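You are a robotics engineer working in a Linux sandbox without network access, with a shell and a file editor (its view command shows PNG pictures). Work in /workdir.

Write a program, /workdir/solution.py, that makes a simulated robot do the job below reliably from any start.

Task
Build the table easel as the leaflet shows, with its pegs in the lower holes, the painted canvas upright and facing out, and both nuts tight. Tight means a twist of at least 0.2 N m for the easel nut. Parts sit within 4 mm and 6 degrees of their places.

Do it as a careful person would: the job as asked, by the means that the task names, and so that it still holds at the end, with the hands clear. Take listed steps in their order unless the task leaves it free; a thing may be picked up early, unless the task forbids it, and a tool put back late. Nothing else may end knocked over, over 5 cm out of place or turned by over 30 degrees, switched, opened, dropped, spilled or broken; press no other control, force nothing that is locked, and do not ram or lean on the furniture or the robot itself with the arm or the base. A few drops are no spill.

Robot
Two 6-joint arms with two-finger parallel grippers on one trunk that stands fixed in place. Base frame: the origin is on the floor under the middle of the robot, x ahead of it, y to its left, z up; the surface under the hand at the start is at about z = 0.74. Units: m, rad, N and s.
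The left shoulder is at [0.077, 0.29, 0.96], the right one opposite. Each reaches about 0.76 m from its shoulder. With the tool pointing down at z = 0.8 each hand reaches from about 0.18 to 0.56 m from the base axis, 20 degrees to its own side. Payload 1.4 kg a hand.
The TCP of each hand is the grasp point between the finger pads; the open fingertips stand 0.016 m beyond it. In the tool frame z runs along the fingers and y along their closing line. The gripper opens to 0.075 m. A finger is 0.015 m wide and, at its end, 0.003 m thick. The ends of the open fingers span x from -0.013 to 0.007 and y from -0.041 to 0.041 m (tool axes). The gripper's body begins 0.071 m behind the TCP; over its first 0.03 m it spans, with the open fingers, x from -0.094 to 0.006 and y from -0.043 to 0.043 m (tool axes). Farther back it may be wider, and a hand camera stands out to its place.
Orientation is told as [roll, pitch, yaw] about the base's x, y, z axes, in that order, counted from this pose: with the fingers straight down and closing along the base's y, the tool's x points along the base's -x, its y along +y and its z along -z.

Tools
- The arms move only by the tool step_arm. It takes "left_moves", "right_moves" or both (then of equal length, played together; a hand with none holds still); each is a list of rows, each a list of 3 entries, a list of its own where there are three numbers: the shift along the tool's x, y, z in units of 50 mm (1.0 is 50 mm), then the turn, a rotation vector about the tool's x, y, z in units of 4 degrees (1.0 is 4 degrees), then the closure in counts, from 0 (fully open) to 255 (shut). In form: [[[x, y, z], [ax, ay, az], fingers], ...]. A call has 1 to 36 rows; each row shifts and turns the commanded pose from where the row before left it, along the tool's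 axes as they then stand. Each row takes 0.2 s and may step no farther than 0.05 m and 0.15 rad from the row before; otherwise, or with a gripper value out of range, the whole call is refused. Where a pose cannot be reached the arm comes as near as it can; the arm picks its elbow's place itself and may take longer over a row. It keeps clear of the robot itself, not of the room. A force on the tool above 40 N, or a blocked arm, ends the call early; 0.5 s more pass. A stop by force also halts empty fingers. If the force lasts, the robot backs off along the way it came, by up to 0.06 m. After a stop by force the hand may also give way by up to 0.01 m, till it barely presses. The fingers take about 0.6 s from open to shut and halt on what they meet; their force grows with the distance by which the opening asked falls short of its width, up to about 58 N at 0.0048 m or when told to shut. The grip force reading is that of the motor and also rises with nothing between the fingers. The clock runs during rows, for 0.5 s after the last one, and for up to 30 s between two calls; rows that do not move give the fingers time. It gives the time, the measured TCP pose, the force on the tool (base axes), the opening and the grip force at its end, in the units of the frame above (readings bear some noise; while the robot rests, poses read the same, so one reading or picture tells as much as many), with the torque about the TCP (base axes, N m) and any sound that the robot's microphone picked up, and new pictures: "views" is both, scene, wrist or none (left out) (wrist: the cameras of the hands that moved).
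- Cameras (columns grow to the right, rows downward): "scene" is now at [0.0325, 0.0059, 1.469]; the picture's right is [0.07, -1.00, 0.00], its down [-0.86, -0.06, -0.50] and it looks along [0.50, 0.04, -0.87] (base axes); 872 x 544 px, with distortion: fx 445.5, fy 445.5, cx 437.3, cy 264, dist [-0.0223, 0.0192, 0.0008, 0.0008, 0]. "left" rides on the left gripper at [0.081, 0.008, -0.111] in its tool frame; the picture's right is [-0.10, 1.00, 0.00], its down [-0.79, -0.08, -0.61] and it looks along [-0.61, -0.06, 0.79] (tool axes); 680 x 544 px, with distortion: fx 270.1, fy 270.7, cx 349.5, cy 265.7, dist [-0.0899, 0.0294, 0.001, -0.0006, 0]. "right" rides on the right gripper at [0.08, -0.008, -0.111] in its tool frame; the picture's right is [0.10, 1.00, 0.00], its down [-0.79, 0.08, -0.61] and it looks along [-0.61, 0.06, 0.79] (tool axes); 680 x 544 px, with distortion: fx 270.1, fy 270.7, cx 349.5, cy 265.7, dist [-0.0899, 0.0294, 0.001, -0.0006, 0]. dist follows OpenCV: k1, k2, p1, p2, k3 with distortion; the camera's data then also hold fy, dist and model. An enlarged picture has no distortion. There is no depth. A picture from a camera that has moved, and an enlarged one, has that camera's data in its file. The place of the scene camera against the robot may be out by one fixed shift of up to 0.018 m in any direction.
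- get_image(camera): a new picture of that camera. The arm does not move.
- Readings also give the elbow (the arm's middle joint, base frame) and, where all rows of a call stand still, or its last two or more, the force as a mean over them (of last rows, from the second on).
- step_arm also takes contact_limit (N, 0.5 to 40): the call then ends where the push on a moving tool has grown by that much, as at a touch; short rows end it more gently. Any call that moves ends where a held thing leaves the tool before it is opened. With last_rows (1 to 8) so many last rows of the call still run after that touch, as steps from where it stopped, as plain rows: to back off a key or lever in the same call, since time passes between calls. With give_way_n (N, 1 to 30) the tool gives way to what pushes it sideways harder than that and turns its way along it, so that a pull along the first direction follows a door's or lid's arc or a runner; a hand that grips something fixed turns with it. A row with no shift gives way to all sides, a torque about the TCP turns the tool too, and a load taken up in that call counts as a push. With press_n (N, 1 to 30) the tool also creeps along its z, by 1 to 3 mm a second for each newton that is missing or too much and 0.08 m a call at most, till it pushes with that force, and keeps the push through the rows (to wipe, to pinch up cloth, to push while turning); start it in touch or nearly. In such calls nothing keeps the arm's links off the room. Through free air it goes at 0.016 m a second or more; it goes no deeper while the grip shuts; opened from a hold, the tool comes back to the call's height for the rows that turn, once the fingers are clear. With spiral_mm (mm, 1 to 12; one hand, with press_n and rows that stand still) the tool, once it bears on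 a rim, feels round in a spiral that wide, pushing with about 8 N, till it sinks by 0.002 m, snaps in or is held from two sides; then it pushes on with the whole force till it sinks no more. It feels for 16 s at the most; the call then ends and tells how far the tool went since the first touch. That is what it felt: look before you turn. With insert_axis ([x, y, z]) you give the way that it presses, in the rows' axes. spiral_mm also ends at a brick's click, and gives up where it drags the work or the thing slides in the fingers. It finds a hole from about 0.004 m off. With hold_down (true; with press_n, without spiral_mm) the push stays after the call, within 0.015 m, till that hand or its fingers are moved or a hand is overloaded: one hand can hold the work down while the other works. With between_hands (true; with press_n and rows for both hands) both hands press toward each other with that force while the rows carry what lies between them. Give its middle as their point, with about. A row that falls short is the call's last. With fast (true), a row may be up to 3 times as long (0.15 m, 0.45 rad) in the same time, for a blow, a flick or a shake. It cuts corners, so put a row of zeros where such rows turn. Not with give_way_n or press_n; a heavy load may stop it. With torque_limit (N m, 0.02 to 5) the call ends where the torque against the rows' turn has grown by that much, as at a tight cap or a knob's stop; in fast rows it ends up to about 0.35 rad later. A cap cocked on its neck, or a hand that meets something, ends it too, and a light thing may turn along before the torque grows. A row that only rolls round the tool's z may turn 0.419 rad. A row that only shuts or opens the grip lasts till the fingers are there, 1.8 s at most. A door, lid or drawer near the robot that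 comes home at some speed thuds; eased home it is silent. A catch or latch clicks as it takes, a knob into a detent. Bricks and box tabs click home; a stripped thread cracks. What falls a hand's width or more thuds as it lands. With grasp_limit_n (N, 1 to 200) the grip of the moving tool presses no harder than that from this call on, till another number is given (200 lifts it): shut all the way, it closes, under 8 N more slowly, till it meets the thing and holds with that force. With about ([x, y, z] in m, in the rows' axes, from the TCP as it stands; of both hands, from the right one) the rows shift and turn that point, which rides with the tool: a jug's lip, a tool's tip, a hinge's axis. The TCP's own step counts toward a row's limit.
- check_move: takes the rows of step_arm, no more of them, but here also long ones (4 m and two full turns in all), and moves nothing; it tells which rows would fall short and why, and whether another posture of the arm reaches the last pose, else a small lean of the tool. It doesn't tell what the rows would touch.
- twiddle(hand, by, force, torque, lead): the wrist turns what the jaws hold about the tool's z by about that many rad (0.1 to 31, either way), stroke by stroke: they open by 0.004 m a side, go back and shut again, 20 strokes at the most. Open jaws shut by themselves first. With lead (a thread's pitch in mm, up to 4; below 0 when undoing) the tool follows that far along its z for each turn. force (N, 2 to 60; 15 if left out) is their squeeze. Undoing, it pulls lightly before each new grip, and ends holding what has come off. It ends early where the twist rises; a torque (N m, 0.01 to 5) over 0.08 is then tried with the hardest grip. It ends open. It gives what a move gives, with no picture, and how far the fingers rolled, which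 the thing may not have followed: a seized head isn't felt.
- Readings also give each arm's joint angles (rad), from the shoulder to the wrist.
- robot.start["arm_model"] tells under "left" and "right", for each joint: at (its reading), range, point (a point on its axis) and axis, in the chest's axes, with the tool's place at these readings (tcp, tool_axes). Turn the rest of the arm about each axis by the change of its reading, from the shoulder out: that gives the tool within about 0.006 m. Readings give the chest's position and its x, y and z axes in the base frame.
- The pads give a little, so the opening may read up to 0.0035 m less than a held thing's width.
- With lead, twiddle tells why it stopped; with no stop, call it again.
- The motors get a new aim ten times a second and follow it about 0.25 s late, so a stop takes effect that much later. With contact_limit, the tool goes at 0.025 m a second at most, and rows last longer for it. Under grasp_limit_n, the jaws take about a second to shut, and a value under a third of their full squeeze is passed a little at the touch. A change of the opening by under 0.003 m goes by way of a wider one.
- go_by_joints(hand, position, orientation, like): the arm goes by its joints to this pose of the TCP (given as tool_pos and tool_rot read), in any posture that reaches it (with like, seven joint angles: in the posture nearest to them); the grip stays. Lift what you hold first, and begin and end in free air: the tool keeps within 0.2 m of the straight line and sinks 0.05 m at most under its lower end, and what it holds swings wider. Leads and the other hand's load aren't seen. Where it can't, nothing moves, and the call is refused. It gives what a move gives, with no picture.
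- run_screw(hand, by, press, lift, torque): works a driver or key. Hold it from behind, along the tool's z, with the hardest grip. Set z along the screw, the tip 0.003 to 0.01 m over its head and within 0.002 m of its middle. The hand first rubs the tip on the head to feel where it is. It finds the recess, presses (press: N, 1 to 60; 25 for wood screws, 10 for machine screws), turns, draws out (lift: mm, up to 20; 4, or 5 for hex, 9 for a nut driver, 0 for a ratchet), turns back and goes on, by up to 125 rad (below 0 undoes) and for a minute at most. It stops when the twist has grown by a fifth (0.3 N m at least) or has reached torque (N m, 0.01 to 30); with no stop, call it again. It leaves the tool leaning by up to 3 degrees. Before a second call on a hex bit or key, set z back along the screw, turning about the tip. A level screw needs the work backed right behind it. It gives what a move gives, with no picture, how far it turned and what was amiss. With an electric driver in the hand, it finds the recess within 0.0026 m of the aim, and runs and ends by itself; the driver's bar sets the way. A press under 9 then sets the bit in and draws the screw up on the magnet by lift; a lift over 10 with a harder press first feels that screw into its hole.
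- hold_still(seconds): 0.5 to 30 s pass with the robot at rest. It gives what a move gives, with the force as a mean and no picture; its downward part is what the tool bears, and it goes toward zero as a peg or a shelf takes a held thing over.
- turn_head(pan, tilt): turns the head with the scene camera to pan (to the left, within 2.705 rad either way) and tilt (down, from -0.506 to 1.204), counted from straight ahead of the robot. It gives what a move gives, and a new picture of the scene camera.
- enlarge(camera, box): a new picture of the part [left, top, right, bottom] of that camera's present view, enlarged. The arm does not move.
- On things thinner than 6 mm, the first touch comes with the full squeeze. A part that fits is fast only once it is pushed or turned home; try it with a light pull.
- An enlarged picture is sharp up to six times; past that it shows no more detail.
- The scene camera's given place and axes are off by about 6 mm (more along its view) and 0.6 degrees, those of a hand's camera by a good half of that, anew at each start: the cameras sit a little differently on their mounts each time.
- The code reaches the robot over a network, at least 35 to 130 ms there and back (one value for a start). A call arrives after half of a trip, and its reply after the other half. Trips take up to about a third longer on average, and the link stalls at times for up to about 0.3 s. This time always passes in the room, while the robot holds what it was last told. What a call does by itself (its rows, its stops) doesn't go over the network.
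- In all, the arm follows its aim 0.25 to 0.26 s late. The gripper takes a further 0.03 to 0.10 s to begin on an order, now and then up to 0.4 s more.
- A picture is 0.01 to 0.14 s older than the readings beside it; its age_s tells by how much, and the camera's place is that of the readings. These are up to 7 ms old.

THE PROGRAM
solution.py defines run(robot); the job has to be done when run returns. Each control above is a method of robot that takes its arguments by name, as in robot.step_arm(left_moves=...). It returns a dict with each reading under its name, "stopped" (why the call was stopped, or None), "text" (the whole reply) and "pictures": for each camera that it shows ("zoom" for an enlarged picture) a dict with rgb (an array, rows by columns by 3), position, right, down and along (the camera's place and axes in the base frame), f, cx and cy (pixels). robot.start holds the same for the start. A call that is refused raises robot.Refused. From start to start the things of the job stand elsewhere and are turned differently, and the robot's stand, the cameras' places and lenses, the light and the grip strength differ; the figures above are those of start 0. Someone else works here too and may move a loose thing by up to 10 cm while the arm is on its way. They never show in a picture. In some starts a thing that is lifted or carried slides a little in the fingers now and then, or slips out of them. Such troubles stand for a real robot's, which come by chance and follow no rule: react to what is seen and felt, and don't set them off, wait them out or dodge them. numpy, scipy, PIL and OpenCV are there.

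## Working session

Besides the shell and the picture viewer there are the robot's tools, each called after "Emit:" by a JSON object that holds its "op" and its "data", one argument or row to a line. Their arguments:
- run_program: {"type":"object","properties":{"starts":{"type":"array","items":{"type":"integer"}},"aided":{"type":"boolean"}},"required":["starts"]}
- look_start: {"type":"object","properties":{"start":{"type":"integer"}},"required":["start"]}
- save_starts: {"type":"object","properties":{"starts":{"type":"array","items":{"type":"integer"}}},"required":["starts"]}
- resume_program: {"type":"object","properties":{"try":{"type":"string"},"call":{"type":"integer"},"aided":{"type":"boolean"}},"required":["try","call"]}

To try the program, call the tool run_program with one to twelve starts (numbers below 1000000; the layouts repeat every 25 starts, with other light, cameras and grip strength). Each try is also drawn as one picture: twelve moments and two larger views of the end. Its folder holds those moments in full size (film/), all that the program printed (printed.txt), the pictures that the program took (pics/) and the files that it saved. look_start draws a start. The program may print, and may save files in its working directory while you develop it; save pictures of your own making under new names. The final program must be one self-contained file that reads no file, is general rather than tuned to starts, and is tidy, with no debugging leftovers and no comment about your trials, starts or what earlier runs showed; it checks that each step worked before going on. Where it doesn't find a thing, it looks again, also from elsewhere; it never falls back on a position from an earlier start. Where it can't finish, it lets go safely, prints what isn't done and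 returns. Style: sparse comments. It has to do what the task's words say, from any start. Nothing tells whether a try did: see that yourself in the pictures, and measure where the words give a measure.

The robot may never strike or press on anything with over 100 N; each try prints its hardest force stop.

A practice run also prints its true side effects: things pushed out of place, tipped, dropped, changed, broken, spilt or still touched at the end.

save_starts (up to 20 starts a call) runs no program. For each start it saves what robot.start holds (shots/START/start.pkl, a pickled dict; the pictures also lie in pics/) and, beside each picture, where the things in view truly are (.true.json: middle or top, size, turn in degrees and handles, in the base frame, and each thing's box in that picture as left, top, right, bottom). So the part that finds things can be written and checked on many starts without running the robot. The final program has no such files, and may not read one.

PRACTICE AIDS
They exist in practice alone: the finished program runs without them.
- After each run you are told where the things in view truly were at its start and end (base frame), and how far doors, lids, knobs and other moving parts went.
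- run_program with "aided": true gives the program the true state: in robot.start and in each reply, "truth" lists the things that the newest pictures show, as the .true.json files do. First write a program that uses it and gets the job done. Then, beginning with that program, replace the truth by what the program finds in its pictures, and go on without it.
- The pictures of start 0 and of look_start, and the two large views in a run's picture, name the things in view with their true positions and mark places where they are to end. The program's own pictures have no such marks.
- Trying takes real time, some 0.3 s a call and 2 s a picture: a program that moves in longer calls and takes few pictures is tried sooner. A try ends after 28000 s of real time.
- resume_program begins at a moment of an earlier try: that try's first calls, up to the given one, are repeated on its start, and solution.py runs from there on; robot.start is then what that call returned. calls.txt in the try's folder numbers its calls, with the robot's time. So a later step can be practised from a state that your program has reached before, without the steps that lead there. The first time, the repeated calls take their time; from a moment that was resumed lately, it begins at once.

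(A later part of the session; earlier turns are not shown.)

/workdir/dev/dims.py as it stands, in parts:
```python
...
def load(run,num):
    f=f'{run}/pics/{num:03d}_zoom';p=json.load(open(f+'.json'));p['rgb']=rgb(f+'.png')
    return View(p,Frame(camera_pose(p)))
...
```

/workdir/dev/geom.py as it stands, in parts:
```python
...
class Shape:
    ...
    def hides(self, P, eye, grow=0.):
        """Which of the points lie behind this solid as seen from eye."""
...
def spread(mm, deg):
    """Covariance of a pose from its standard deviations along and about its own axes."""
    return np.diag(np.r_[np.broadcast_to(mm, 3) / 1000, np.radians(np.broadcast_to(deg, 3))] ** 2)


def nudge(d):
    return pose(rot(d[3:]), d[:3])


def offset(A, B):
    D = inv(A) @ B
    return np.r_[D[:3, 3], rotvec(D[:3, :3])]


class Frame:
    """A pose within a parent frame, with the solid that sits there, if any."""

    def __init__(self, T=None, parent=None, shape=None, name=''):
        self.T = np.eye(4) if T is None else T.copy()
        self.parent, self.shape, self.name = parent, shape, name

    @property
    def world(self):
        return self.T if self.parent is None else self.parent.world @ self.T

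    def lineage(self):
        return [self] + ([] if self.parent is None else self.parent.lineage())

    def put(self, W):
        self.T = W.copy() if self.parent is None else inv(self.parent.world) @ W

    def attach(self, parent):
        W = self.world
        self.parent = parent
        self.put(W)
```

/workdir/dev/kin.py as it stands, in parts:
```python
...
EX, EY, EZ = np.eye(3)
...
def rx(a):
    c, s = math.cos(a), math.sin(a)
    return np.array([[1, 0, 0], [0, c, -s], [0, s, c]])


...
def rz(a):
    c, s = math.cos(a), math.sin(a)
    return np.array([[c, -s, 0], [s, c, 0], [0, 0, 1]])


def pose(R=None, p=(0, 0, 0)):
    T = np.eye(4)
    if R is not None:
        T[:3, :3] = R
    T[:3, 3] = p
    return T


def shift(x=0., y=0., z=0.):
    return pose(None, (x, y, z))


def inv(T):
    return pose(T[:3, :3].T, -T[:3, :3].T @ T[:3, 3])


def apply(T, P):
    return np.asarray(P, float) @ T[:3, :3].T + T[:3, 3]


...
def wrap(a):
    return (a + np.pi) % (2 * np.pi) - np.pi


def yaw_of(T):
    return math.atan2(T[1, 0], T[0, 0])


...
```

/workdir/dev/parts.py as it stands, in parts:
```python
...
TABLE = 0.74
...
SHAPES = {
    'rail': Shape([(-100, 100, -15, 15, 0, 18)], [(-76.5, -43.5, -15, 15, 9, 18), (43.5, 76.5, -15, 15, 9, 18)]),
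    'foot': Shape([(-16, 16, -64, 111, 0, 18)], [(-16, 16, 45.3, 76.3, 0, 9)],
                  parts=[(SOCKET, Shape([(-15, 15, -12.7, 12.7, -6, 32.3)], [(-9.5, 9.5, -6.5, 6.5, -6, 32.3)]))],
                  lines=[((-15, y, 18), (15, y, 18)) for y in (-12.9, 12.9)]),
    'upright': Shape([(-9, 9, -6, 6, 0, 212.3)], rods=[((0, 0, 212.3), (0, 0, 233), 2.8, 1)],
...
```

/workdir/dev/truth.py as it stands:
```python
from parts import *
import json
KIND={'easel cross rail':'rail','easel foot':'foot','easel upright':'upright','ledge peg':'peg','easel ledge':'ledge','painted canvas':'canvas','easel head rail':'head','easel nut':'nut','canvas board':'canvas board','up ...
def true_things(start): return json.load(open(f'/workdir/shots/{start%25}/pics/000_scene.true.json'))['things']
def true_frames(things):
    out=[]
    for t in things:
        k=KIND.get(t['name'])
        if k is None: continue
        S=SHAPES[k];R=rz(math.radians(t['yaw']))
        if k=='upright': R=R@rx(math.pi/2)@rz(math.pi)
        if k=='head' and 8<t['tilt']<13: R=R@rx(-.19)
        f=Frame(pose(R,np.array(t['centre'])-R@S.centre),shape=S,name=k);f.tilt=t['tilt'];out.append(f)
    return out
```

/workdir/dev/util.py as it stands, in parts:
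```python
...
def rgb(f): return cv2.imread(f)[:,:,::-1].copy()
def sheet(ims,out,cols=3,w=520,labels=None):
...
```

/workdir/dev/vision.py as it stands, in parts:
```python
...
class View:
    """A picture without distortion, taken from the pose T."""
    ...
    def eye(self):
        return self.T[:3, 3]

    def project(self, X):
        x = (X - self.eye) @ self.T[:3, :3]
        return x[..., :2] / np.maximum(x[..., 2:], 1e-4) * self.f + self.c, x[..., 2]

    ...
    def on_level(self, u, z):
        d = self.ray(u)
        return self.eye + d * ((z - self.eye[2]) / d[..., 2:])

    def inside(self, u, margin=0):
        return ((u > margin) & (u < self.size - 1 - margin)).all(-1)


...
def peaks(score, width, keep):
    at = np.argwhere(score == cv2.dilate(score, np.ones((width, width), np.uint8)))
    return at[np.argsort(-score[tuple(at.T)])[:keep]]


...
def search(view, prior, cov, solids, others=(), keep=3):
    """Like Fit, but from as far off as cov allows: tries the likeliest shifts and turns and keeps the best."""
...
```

View /workdir/pics/s1.png

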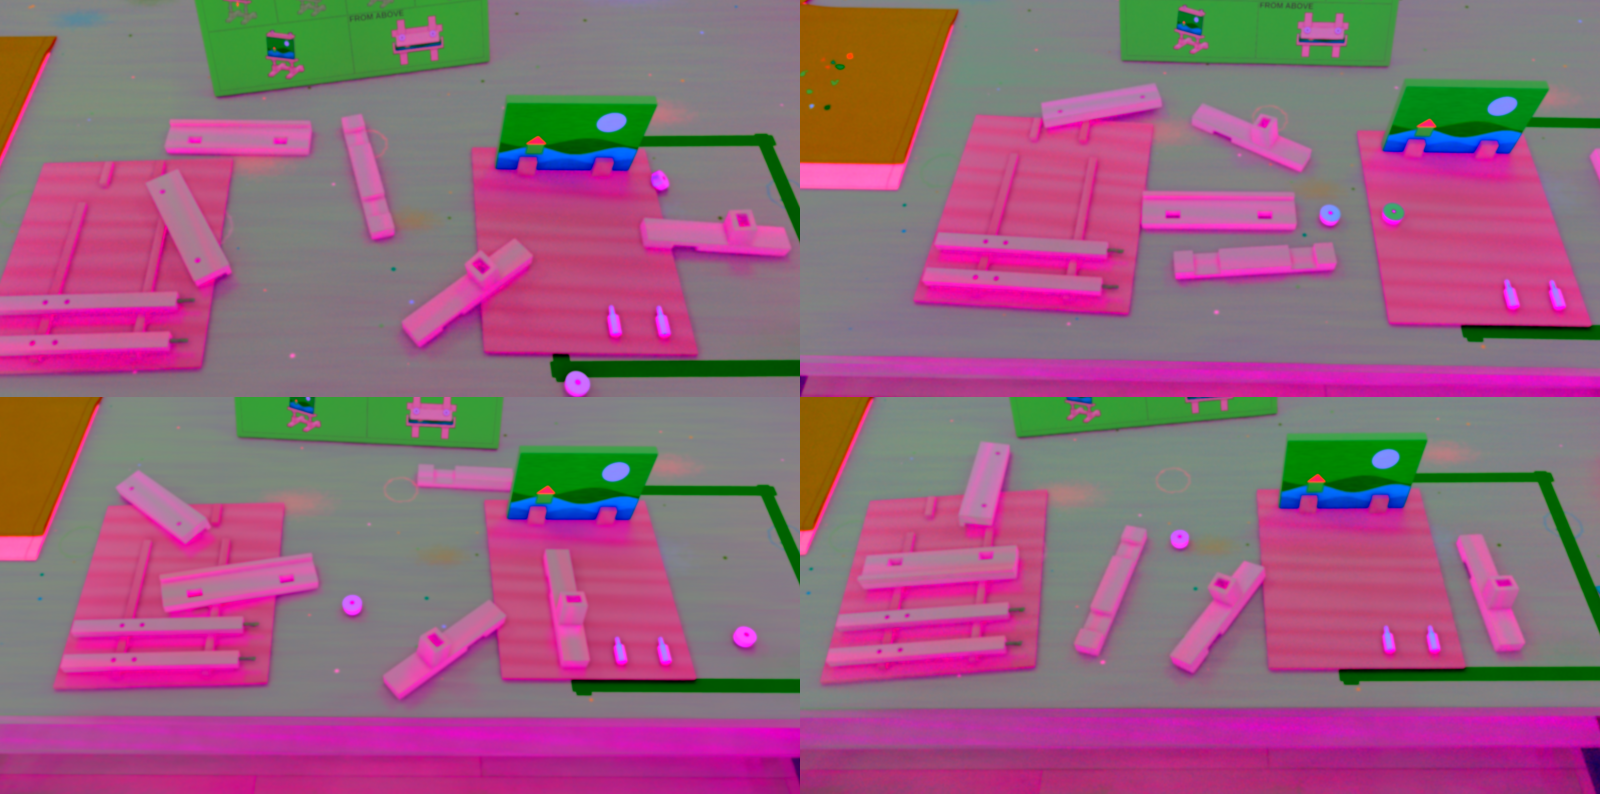

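```bash
cd /workdir; python - <<'E'
g=open('dev/geom.py').read()
g=g[:g.index('class Frame:')].rstrip()+'\n'
open('dev/geom.py','w').write(g)
t=open('dev/truth.py').read().replace("from parts import *","from belief import *\nfrom parts import *").replace("Frame(pose(R,np.array(t['centre'])-R@S.centre),shape=S,name=k)","Frame(pose(R,np.array(t['centre'])-R@S.centre),None,k)")
open('dev/truth.py','w').write(t)
E
cat > dev/belief.py <<'E'
from parts import *


def adjoint(T):
    R, p = T[:3, :3], T[:3, 3]
    return np.block([[R, np.cross(p, R.T).T], [np.zeros((3, 3)), R]])


class Frame:
    """An uncertain pose within a parent frame; a part, if it has a kind."""

    def __init__(self, T, parent=None, kind=None):
        self.T, self.parent, self.kind = T.copy(), parent, kind
        self.shape = SHAPES.get(kind)

    @property
    def world(self):
        return self.T if self.parent is None else self.parent.world @ self.T

    @property
    def middle(self):
        return apply(self.world, self.shape.centre)

    @property
    def solid(self):
        return self.world, self.shape

    def lineage(self):
        return [self] + ([] if self.parent is None else self.parent.lineage())

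    def twists(self):
        return adjoint(self.world)

    def bump(self, d):
        self.T = self.T @ nudge(d)


class Belief:
    """One Kalman filter over the errors of all frames: cameras, arms and parts."""

    def __init__(self):
        self.slots, self.P = {}, np.zeros((0, 0))

    def add(self, frame, cov):
        n = len(self.P)
        self.slots[frame] = slice(n, n + 6)
        self.P = np.pad(self.P, (0, 6))
        self.P[n:, n:] = cov
        return frame

    def rates(self, frame, base):
        """How each error moves frame against base, along and about frame's own axes."""
        A = np.zeros((6, len(self.P)))
        for sign, end in ((1, frame), (-1, base)):
            for f in end.lineage() if end else ():
                A[:, self.slots[f]] += sign * f.twists()
        return adjoint(inv(frame.world)) @ A

    def doubt(self, frame, base):
        A = self.rates(frame, base)
        return A @ self.P @ A.T

    def loosen(self, frame, cov, at=None):
        """Adds doubt, given in the frame's own axes or in those of the pose at."""
        M = np.eye(6) if at is None else adjoint(inv(frame.world) @ at)
        s = self.slots[frame]
        self.P[s, s] += M @ cov @ M.T

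    def fade(self, frame, keep, cov):
        """Forgets the share 1 - keep of each of a frame's errors, in favour of cov."""
        s = self.slots[frame]
        self.P[s] *= keep[:, None]
        self.P[:, s] *= keep
        self.P[s, s] += cov * np.sqrt(np.outer(1 - keep ** 2, 1 - keep ** 2))

    def put(self, frame, parent, T, cov):
        frame.parent, frame.T = parent, T.copy()
        self.fade(frame, np.zeros(6), cov)

    def attach(self, frame, parent):
        F = np.eye(len(self.P))
        F[self.slots[frame]] = self.rates(frame, parent)
        self.P = F @ self.P @ F.T
        frame.T, frame.parent = frame.world if parent is None else inv(parent.world) @ frame.world, parent

    def measure(self, frame, base, T, seen, floor):
        """Takes in that frame is best thought at T within base, after a look worth the information seen."""
        done = np.zeros(len(self.P))
        for _ in range(3):
            A = self.rates(frame, base)
            S = A @ self.P @ A.T + floor
            miss = offset(frame.world, T if base is None else base.world @ T) + A @ done
            step = self.P @ A.T @ np.linalg.solve(S, miss) - done
            for f, s in self.slots.items():
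                f.bump(step[s])
            done += step
        B = A @ self.P
        self.P = self.P - B.T @ np.linalg.solve(np.eye(6) + seen @ S, seen) @ B
        self.P = (self.P + self.P.T) / 2

    def insist(self, frame, base, T, cov):
        """Takes in that frame lies at T within base, give or take cov."""
        W, S = frame.world, self.doubt(frame, base) + spread(0.01, 0.01)
        W = W @ nudge(S @ np.linalg.solve(S + cov, offset(W, T if base is None else base.world @ T)))
        self.measure(frame, base, W if base is None else inv(base.world) @ W, np.linalg.inv(cov), spread(0.01, 0.01))
E
cat > dev/find.py <<'E'
from vision import *
from parts import *

SAME = np.eye(4)
LYING = pose(rz(np.pi / 2) @ rx(np.pi / 2))
BARS = {
    'rail': [mm()],
    'foot': [pose(rz(a)) @ mm(0, -23.5) for a in (-np.pi / 2, np.pi / 2)],
    'ledge': [pose(rz(a)) @ mm(0, 9.4, 3) for a in (0, np.pi)],
    'head': [pose(rz(a)) @ mm(0, 8, 6) @ pose(rx(-0.12)) for a in (0, np.pi)],
    'upright': [pose(rz(a)) @ LYING @ mm(0, 12, -106) for a in (0, np.pi)],
}


def ramp(x, low, high):
    return np.clip((x - low) / (high - low), 0, 1)


class Chart:
    """A view laid flat on a level, in colours relative to the bare table's. Rows run along x, columns along y."""
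    CELL, LOW, SIZE = 0.002, np.array([0.12, -0.76]), (420, 760)

    def __init__(self, view, level, screens, boards):
        self.view, self.level = view, level
        grid = np.stack(np.meshgrid(*map(np.arange, self.SIZE), indexing='ij'), -1)
        X = self.place(grid)
        u, z = view.project(X)
        light = np.log(cv2.remap(cv2.GaussianBlur(view.light, (0, 0), 1), u.astype(np.float32), None, cv2.INTER_LINEAR,
                                 borderMode=cv2.BORDER_REPLICATE))
        coarse = X[1::3, 1::3].reshape(-1, 3)
        hidden = np.zeros(len(coarse), bool)
        for T, shape in screens:
            hidden |= shape.hides(apply(inv(T), coarse), apply(inv(T), view.eye), shape.halo + 0.002)
        hidden = hidden.reshape(X[1::3, 1::3].shape[:2]).astype(np.uint8)
        self.shown = view.inside(u, 2) & (z > 0.02) & (cv2.resize(hidden, self.SIZE[::-1], interpolation=cv2.INTER_NEAREST) == 0)
        tones = np.dstack([light[..., 1], light[..., 0] - light[..., 1], light[..., 1] - light[..., 2]])
        bare = self.shown & (X[..., 0] > 0.36) & (X[..., 0] < 0.8) & (np.abs(X[..., 1]) < 0.55) & (tones[..., 2] > 0.1)
        for T, shape in boards:
            bare &= (np.abs(apply(inv(T), X)[..., :2]) > shape.high[:2] + 0.01).any(-1)
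        sample = tones[bare] if bare.sum() > 50 else tones.reshape(-1, 3)
        table = np.median(sample[sample[:, 0] >= np.median(sample[:, 0])], 0)
        table = np.median(sample[np.abs(sample[:, 1] - table[1]) < 0.04], 0)
        self.light, self.red, self.yellow = (tones - table).transpose(2, 0, 1)
        self.bare = self.shown & (np.abs(self.red) < 0.055) & (np.abs(self.yellow) < 0.11) & (self.light > -0.45)
        warm = ramp(self.red, 0.03, 0.07) * ramp(self.red, 0.4, 0.3) * ramp(self.yellow, -0.2, -0.1)
        pale = ramp(self.light + 1.6 * self.yellow, -0.38, -0.18)
        self.wood, self.board = warm * pale, warm * (1 - pale)

    def place(self, cells):
        xy = self.LOW + np.asarray(cells) * self.CELL
        return np.concatenate([xy, np.full(xy.shape[:-1] + (1,), self.level)], -1)

    def cells(self, X):
        at = np.clip(np.round((X[..., :2] - self.LOW) / self.CELL).astype(int), 0, np.array(self.SIZE) - 1)
        return at[..., 0], at[..., 1]

    def oblongs(self, vote, length, width, yaws, keep, wanted=None):
        """Poses on the table, x along the length, of the oblongs that gather most votes beyond their surroundings'."""
        vote = cv2.resize((vote * self.shown).astype(np.float32), None, fx=0.5, fy=0.5, interpolation=cv2.INTER_AREA)
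        n = int(math.hypot(length, width) / self.CELL / 4) + 5
        d = np.stack(np.meshgrid(*[np.arange(-n, n + 1) * 2 * self.CELL] * 2, indexing='ij'), -1)
        scores = []
        for yaw in yaws:
            beyond = (np.abs(d @ rz(yaw)[:2, :2]) - (length / 2, width / 2)).max(-1)
            core, rim = ramp(beyond, 0.002, -0.002), (beyond > 0.008) & (beyond < 0.02)
            scores.append(cv2.filter2D(vote, -1, (core / core.sum() - 0.4 * rim / rim.sum()).astype(np.float32),
                                       borderType=cv2.BORDER_CONSTANT))
        scores = np.array(scores)
        best = scores.max(0) if wanted is None else scores.max(0) * wanted[::2, ::2]
        return [(best[i, j], pose(rz(yaws[scores[:, i, j].argmax()]), self.place((2 * i + 0.5, 2 * j + 0.5)) * (1, 1, 0) + TABLE * EZ))
                for i, j in peaks(best, 9, keep)]

    def share(self, layer, T, shape):
        """The mean of a layer over the shown part of a solid's middle."""
        P = apply(T, shape.centre + (shape.P[::5] - shape.centre) * 0.8)
        at = self.cells(self.view.on_level(self.view.project(P)[0], self.level))
        return (layer[at] * self.shown[at]).sum() / max(1, self.shown[at].sum())


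def find_bars(chart, kinds, others, wanted):
    """Fits of the wooden bars that the chart shows, as (kind, fit), best first."""
    found = []
    for score, T in chart.oblongs(chart.wood, 0.18, 0.032, np.arange(0, np.pi, np.pi / 45), 4 + 2 * len(kinds), wanted):
        if score < 0.22:
            break
        hidden = 1 - chart.shown[chart.cells(apply(T, np.outer(np.linspace(-0.11, 0.11, 23), EX)))].mean()
        cov = spread((9 + 50 * hidden, 6, 5), (7, 3, 3))
        for kind in dict.fromkeys(kinds):
            for lie in BARS[kind]:
                M = adjoint(inv(lie))
                fit = search(chart.view, T @ lie, M @ cov @ M.T, [(SAME, SHAPES[kind])], others, 2)
                if fit.quality > 0.7 and fit.count > 50 and chart.share(chart.bare, fit.W, SHAPES[kind]) < 0.15:
                    found.append((kind, fit))
    return sorted(found, key=lambda c: -c[1].count ** 0.5 * (c[1].quality - 0.62) + 0.02 * c[1].cost)


def find_brass(chart, kinds, others, wanted):
    """Fits of the nuts and pegs that the chart shows, as (kind, fit), best first."""
    brass = cv2.GaussianBlur((ramp(chart.yellow, 0.22, 0.36) * (chart.red > -0.12) * chart.shown).astype(np.float32), (0, 0), 4.5)
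    found = []
    for cell in peaks(brass * wanted, 13, 8):
        if brass[tuple(cell)] < 0.15:
            break
        at = chart.view.on_level(chart.view.project(chart.place(cell))[0], TABLE + 0.011)
        lies = {'nut': [SAME] + [pose(rz(a) @ rx(0.55)) for a in np.arange(0, 6, 1.05)],
                'peg': [pose(rz(a)) for a in np.arange(0, 6.2, 0.52)]}
        for kind in dict.fromkeys(kinds):
            shape = SHAPES[kind]
            for lie in lies[kind]:
                fit = search(chart.view, shift(*at) @ lie @ shift(*-shape.centre), spread(3.5, (9, 9, 1) if kind == 'nut' else (4, 1, 10)),
                             [(SAME, shape)], others, 2)
                if fit.quality > 0.75 and fit.count > 20 and chart.share(chart.bare, fit.W, shape) < 0.25:
                    found.append((kind, fit))
    return sorted(found, key=lambda c: -c[1].count ** 0.5 * (c[1].quality - 0.62) + 0.02 * c[1].cost)


def overlap(a, b):
    """The share of solid a that lies within solid b's outline, seen from above."""
    P = apply(inv(b[0]) @ a[0], a[1].centre + (a[1].P[::4] - a[1].centre) * 0.8)
    return b[1].hides(P - inv(b[0])[:3, 2] * 0.05, P.mean(0) + inv(b[0])[:3, 2] * 5, 0.002).mean()


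def find_parts(chart, kinds, others, wanted=None):
    """One fit for as many of the kinds as the chart shows."""
    wanted = np.ones(Chart.SIZE) if wanted is None else wanted
    left, chosen = list(kinds), []
    for finder, group in ((find_bars, BARS), (find_brass, ('nut', 'peg'))):
        group = [k for k in kinds if k in group]
        for kind, fit in finder(chart, group, others, wanted) if group else ():
            solid = fit.W, SHAPES[kind]
            if kind in left and all(max(overlap(solid, s), overlap(s, solid)) < 0.3 for s in [(f.W, SHAPES[k]) for k, f in chosen]):
                left.remove(kind)
                chosen.append((kind, fit))
    return chosen
E
python - <<'E'
s=open('/workdir/dev/belief.py').read();a=s.index('def adjoint');b=s.index('class Frame')
open('/workdir/dev/geom.py','a').write('\n\n'+s[a:b].rstrip()+'\n\n\ndef mm(x=0., y=0., z=0.):\n    return shift(x / 1000, y / 1000, z / 1000)\n')
open('/workdir/dev/belief.py','w').write(s[:a]+s[b:])
E
cat > /tmp/t1.py <<'E'
import sys,time;sys.path.insert(0,'/workdir/dev')
from find import *
from util import *
np.set_printoptions(precision=1,suppress=True,linewidth=170)
G=pickle.load(open('/tmp/gt.pkl','rb'));ims=[]
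for s,(p,T,B) in list(G.items())[int(sys.argv[1])::2]:
    t0=time.time();v=View(p,T);K=[(W,SHAPES[n]) for n,W in B if n in('canvas','upright','peg')];boards=[(W,SHAPES[n]) for n,W in B if 'board' in n]
    c=Chart(v,TABLE+.016,K,boards);t1=time.time()
    R=find_parts(c,['rail','foot','foot','ledge','head','nut','nut'],K,(c.place(np.indices(c.SIZE).transpose(1,2,0))[...,0]>.26)*1.);o=[]
    for k,f in R:
        e=min((np.linalg.norm(apply(W,SHAPES[k].centre)-apply(f.W,SHAPES[k].centre))*1e3,57*np.arccos(min(1,W[:3,2]@f.W[:3,2])),57*abs(wrap(2*(yaw_of(W)-yaw_of(f.W)))/2 if k=='rail' else wrap(yaw_of(W)-yaw_of(f.W))*(k!='nut'))) for n,W in B if n==k)
        o.append(f'{k}:{f.quality:.2f}{np.array(e)}')
    print(s,f'{t1-t0:.1f} {time.time()-t1:.1f}s',*o,flush=True)
E
export OMP_NUM_THREADS=1 OPENBLAS_NUM_THREADS=1; python /tmp/t1.py 0 & python /tmp/t1.py 1; wait
```

```text
0 0.3 5.2s ledge:0.94[1.7 0.5 0.1] foot:0.96[0.5 0.1 0. ] foot:0.92[3.6 0.2 0.2] head:0.99[3.8 0.4 0. ] rail:0.90[3.8 1.8 0.1] nut:0.99[0.1 0.6 0. ] nut:0.95[ 7.5 32.2  0. ]
3 0.3 6.2s ledge:0.94[5.7 0.9 0.4] rail:0.98[0.4 0.1 0. ] foot:0.95[0.2 0.1 0. ] foot:0.94[3.3 0.5 0.1] head:0.97[1.3 0.2 0.1] nut:0.98[4.5 0.5 0. ] nut:1.00[6.5 3.4 0. ]
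4 0.1 6.1s head:1.00[0.1 0.1 0.2] rail:0.95[2.6 0.5 0.2] foot:0.93[2.3 0.2 0. ] foot:0.92[2.3 0.4 0.1] ledge:0.87[2.7 0.5 0.3] nut:0.99[0.8 1.1 0. ] nut:0.98[5.6 0.5 0. ]
6 0.1 6.9s rail:0.98[1.9 0.7 0.3] foot:0.95[1.9 0.1 0.1] ledge:0.90[0.9 0.8 0.1] foot:0.96[1.1 0.1 0.1] head:1.00[1.1 0.1 0.1] nut:1.00[2.5 1.4 0. ] nut:0.96[2.1 1.1 0. ]
7 0.1 5.8s rail:0.95[2.9 0.5 0.2] head:0.99[1.  0.2 0.2] foot:0.97[1.4 0.1 0. ] ledge:0.87[2.2 0.4 0.2] foot:0.96[2.3 0.1 0. ] nut:1.00[4.9 0.2 0. ] nut:0.98[5.4 1.2 0. ]
8 0.1 6.2s ledge:0.97[0.1 0.1 0. ] foot:0.96[2.5 0.4 0. ] rail:0.96[4.8 0.8 0.5] foot:0.92[0.9 0.1 0.1] head:0.97[3.6 0.3 0. ] nut:0.96[3.1 1.6 0. ] nut:0.96[3.7 3.  0. ]
9 0.1 7.1s rail:0.98[0.  0.3 0. ] foot:0.96[1.8 0.2 0. ] head:0.99[4.5 0.4 0.2] ledge:0.87[1.7 0.6 0.2] nut:1.00[4.4 0.8 0. ] nut:0.98[2.1 1.  0. ]
10 0.2 5.8s foot:0.95[1.3 0.2 0.1] foot:0.94[5.9 0.3 0.1] ledge:0.88[0.9 0.7 0.5] rail:0.93[3.8 0.6 0.9] head:0.80[7.9 3.2 1.3] nut:0.98[2.2 1.6 0. ] nut:0.99[2.9 2.4 0. ]
11 0.1 6.5s foot:0.97[1.8 0.2 0.1] ledge:0.90[5.5 0.9 0.6] foot:0.93[0.3 0.  0. ] rail:0.91[4.1 0.4 0.1] head:0.85[6.  2.8 1.2] nut:0.97[2.7 2.6 0. ] nut:0.85[334.7  36.9   0. ]
```

```bash
cd /workdir; python - <<'E'
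import sys;sys.path.insert(0,'dev')
from util import *
def c(n,k=.5):
    im=rgb(f'runs/006_start1/pics/{n:03d}_zoom.png');h,w=im.shape[:2];im=im[int(h*(1-k)/2):int(h*(1+k)/2),int(w*(1-k)/2):int(w*(1+k)/2)];return (255*(im/255.)**.75).astype(np.uint8)
sheet([c(76,.7),c(82,.7),c(88,.7),c(94,.7),c(64,1),c(27,.8)],'pics/s1.png',3,440)
E
```

```text
(no output)
```

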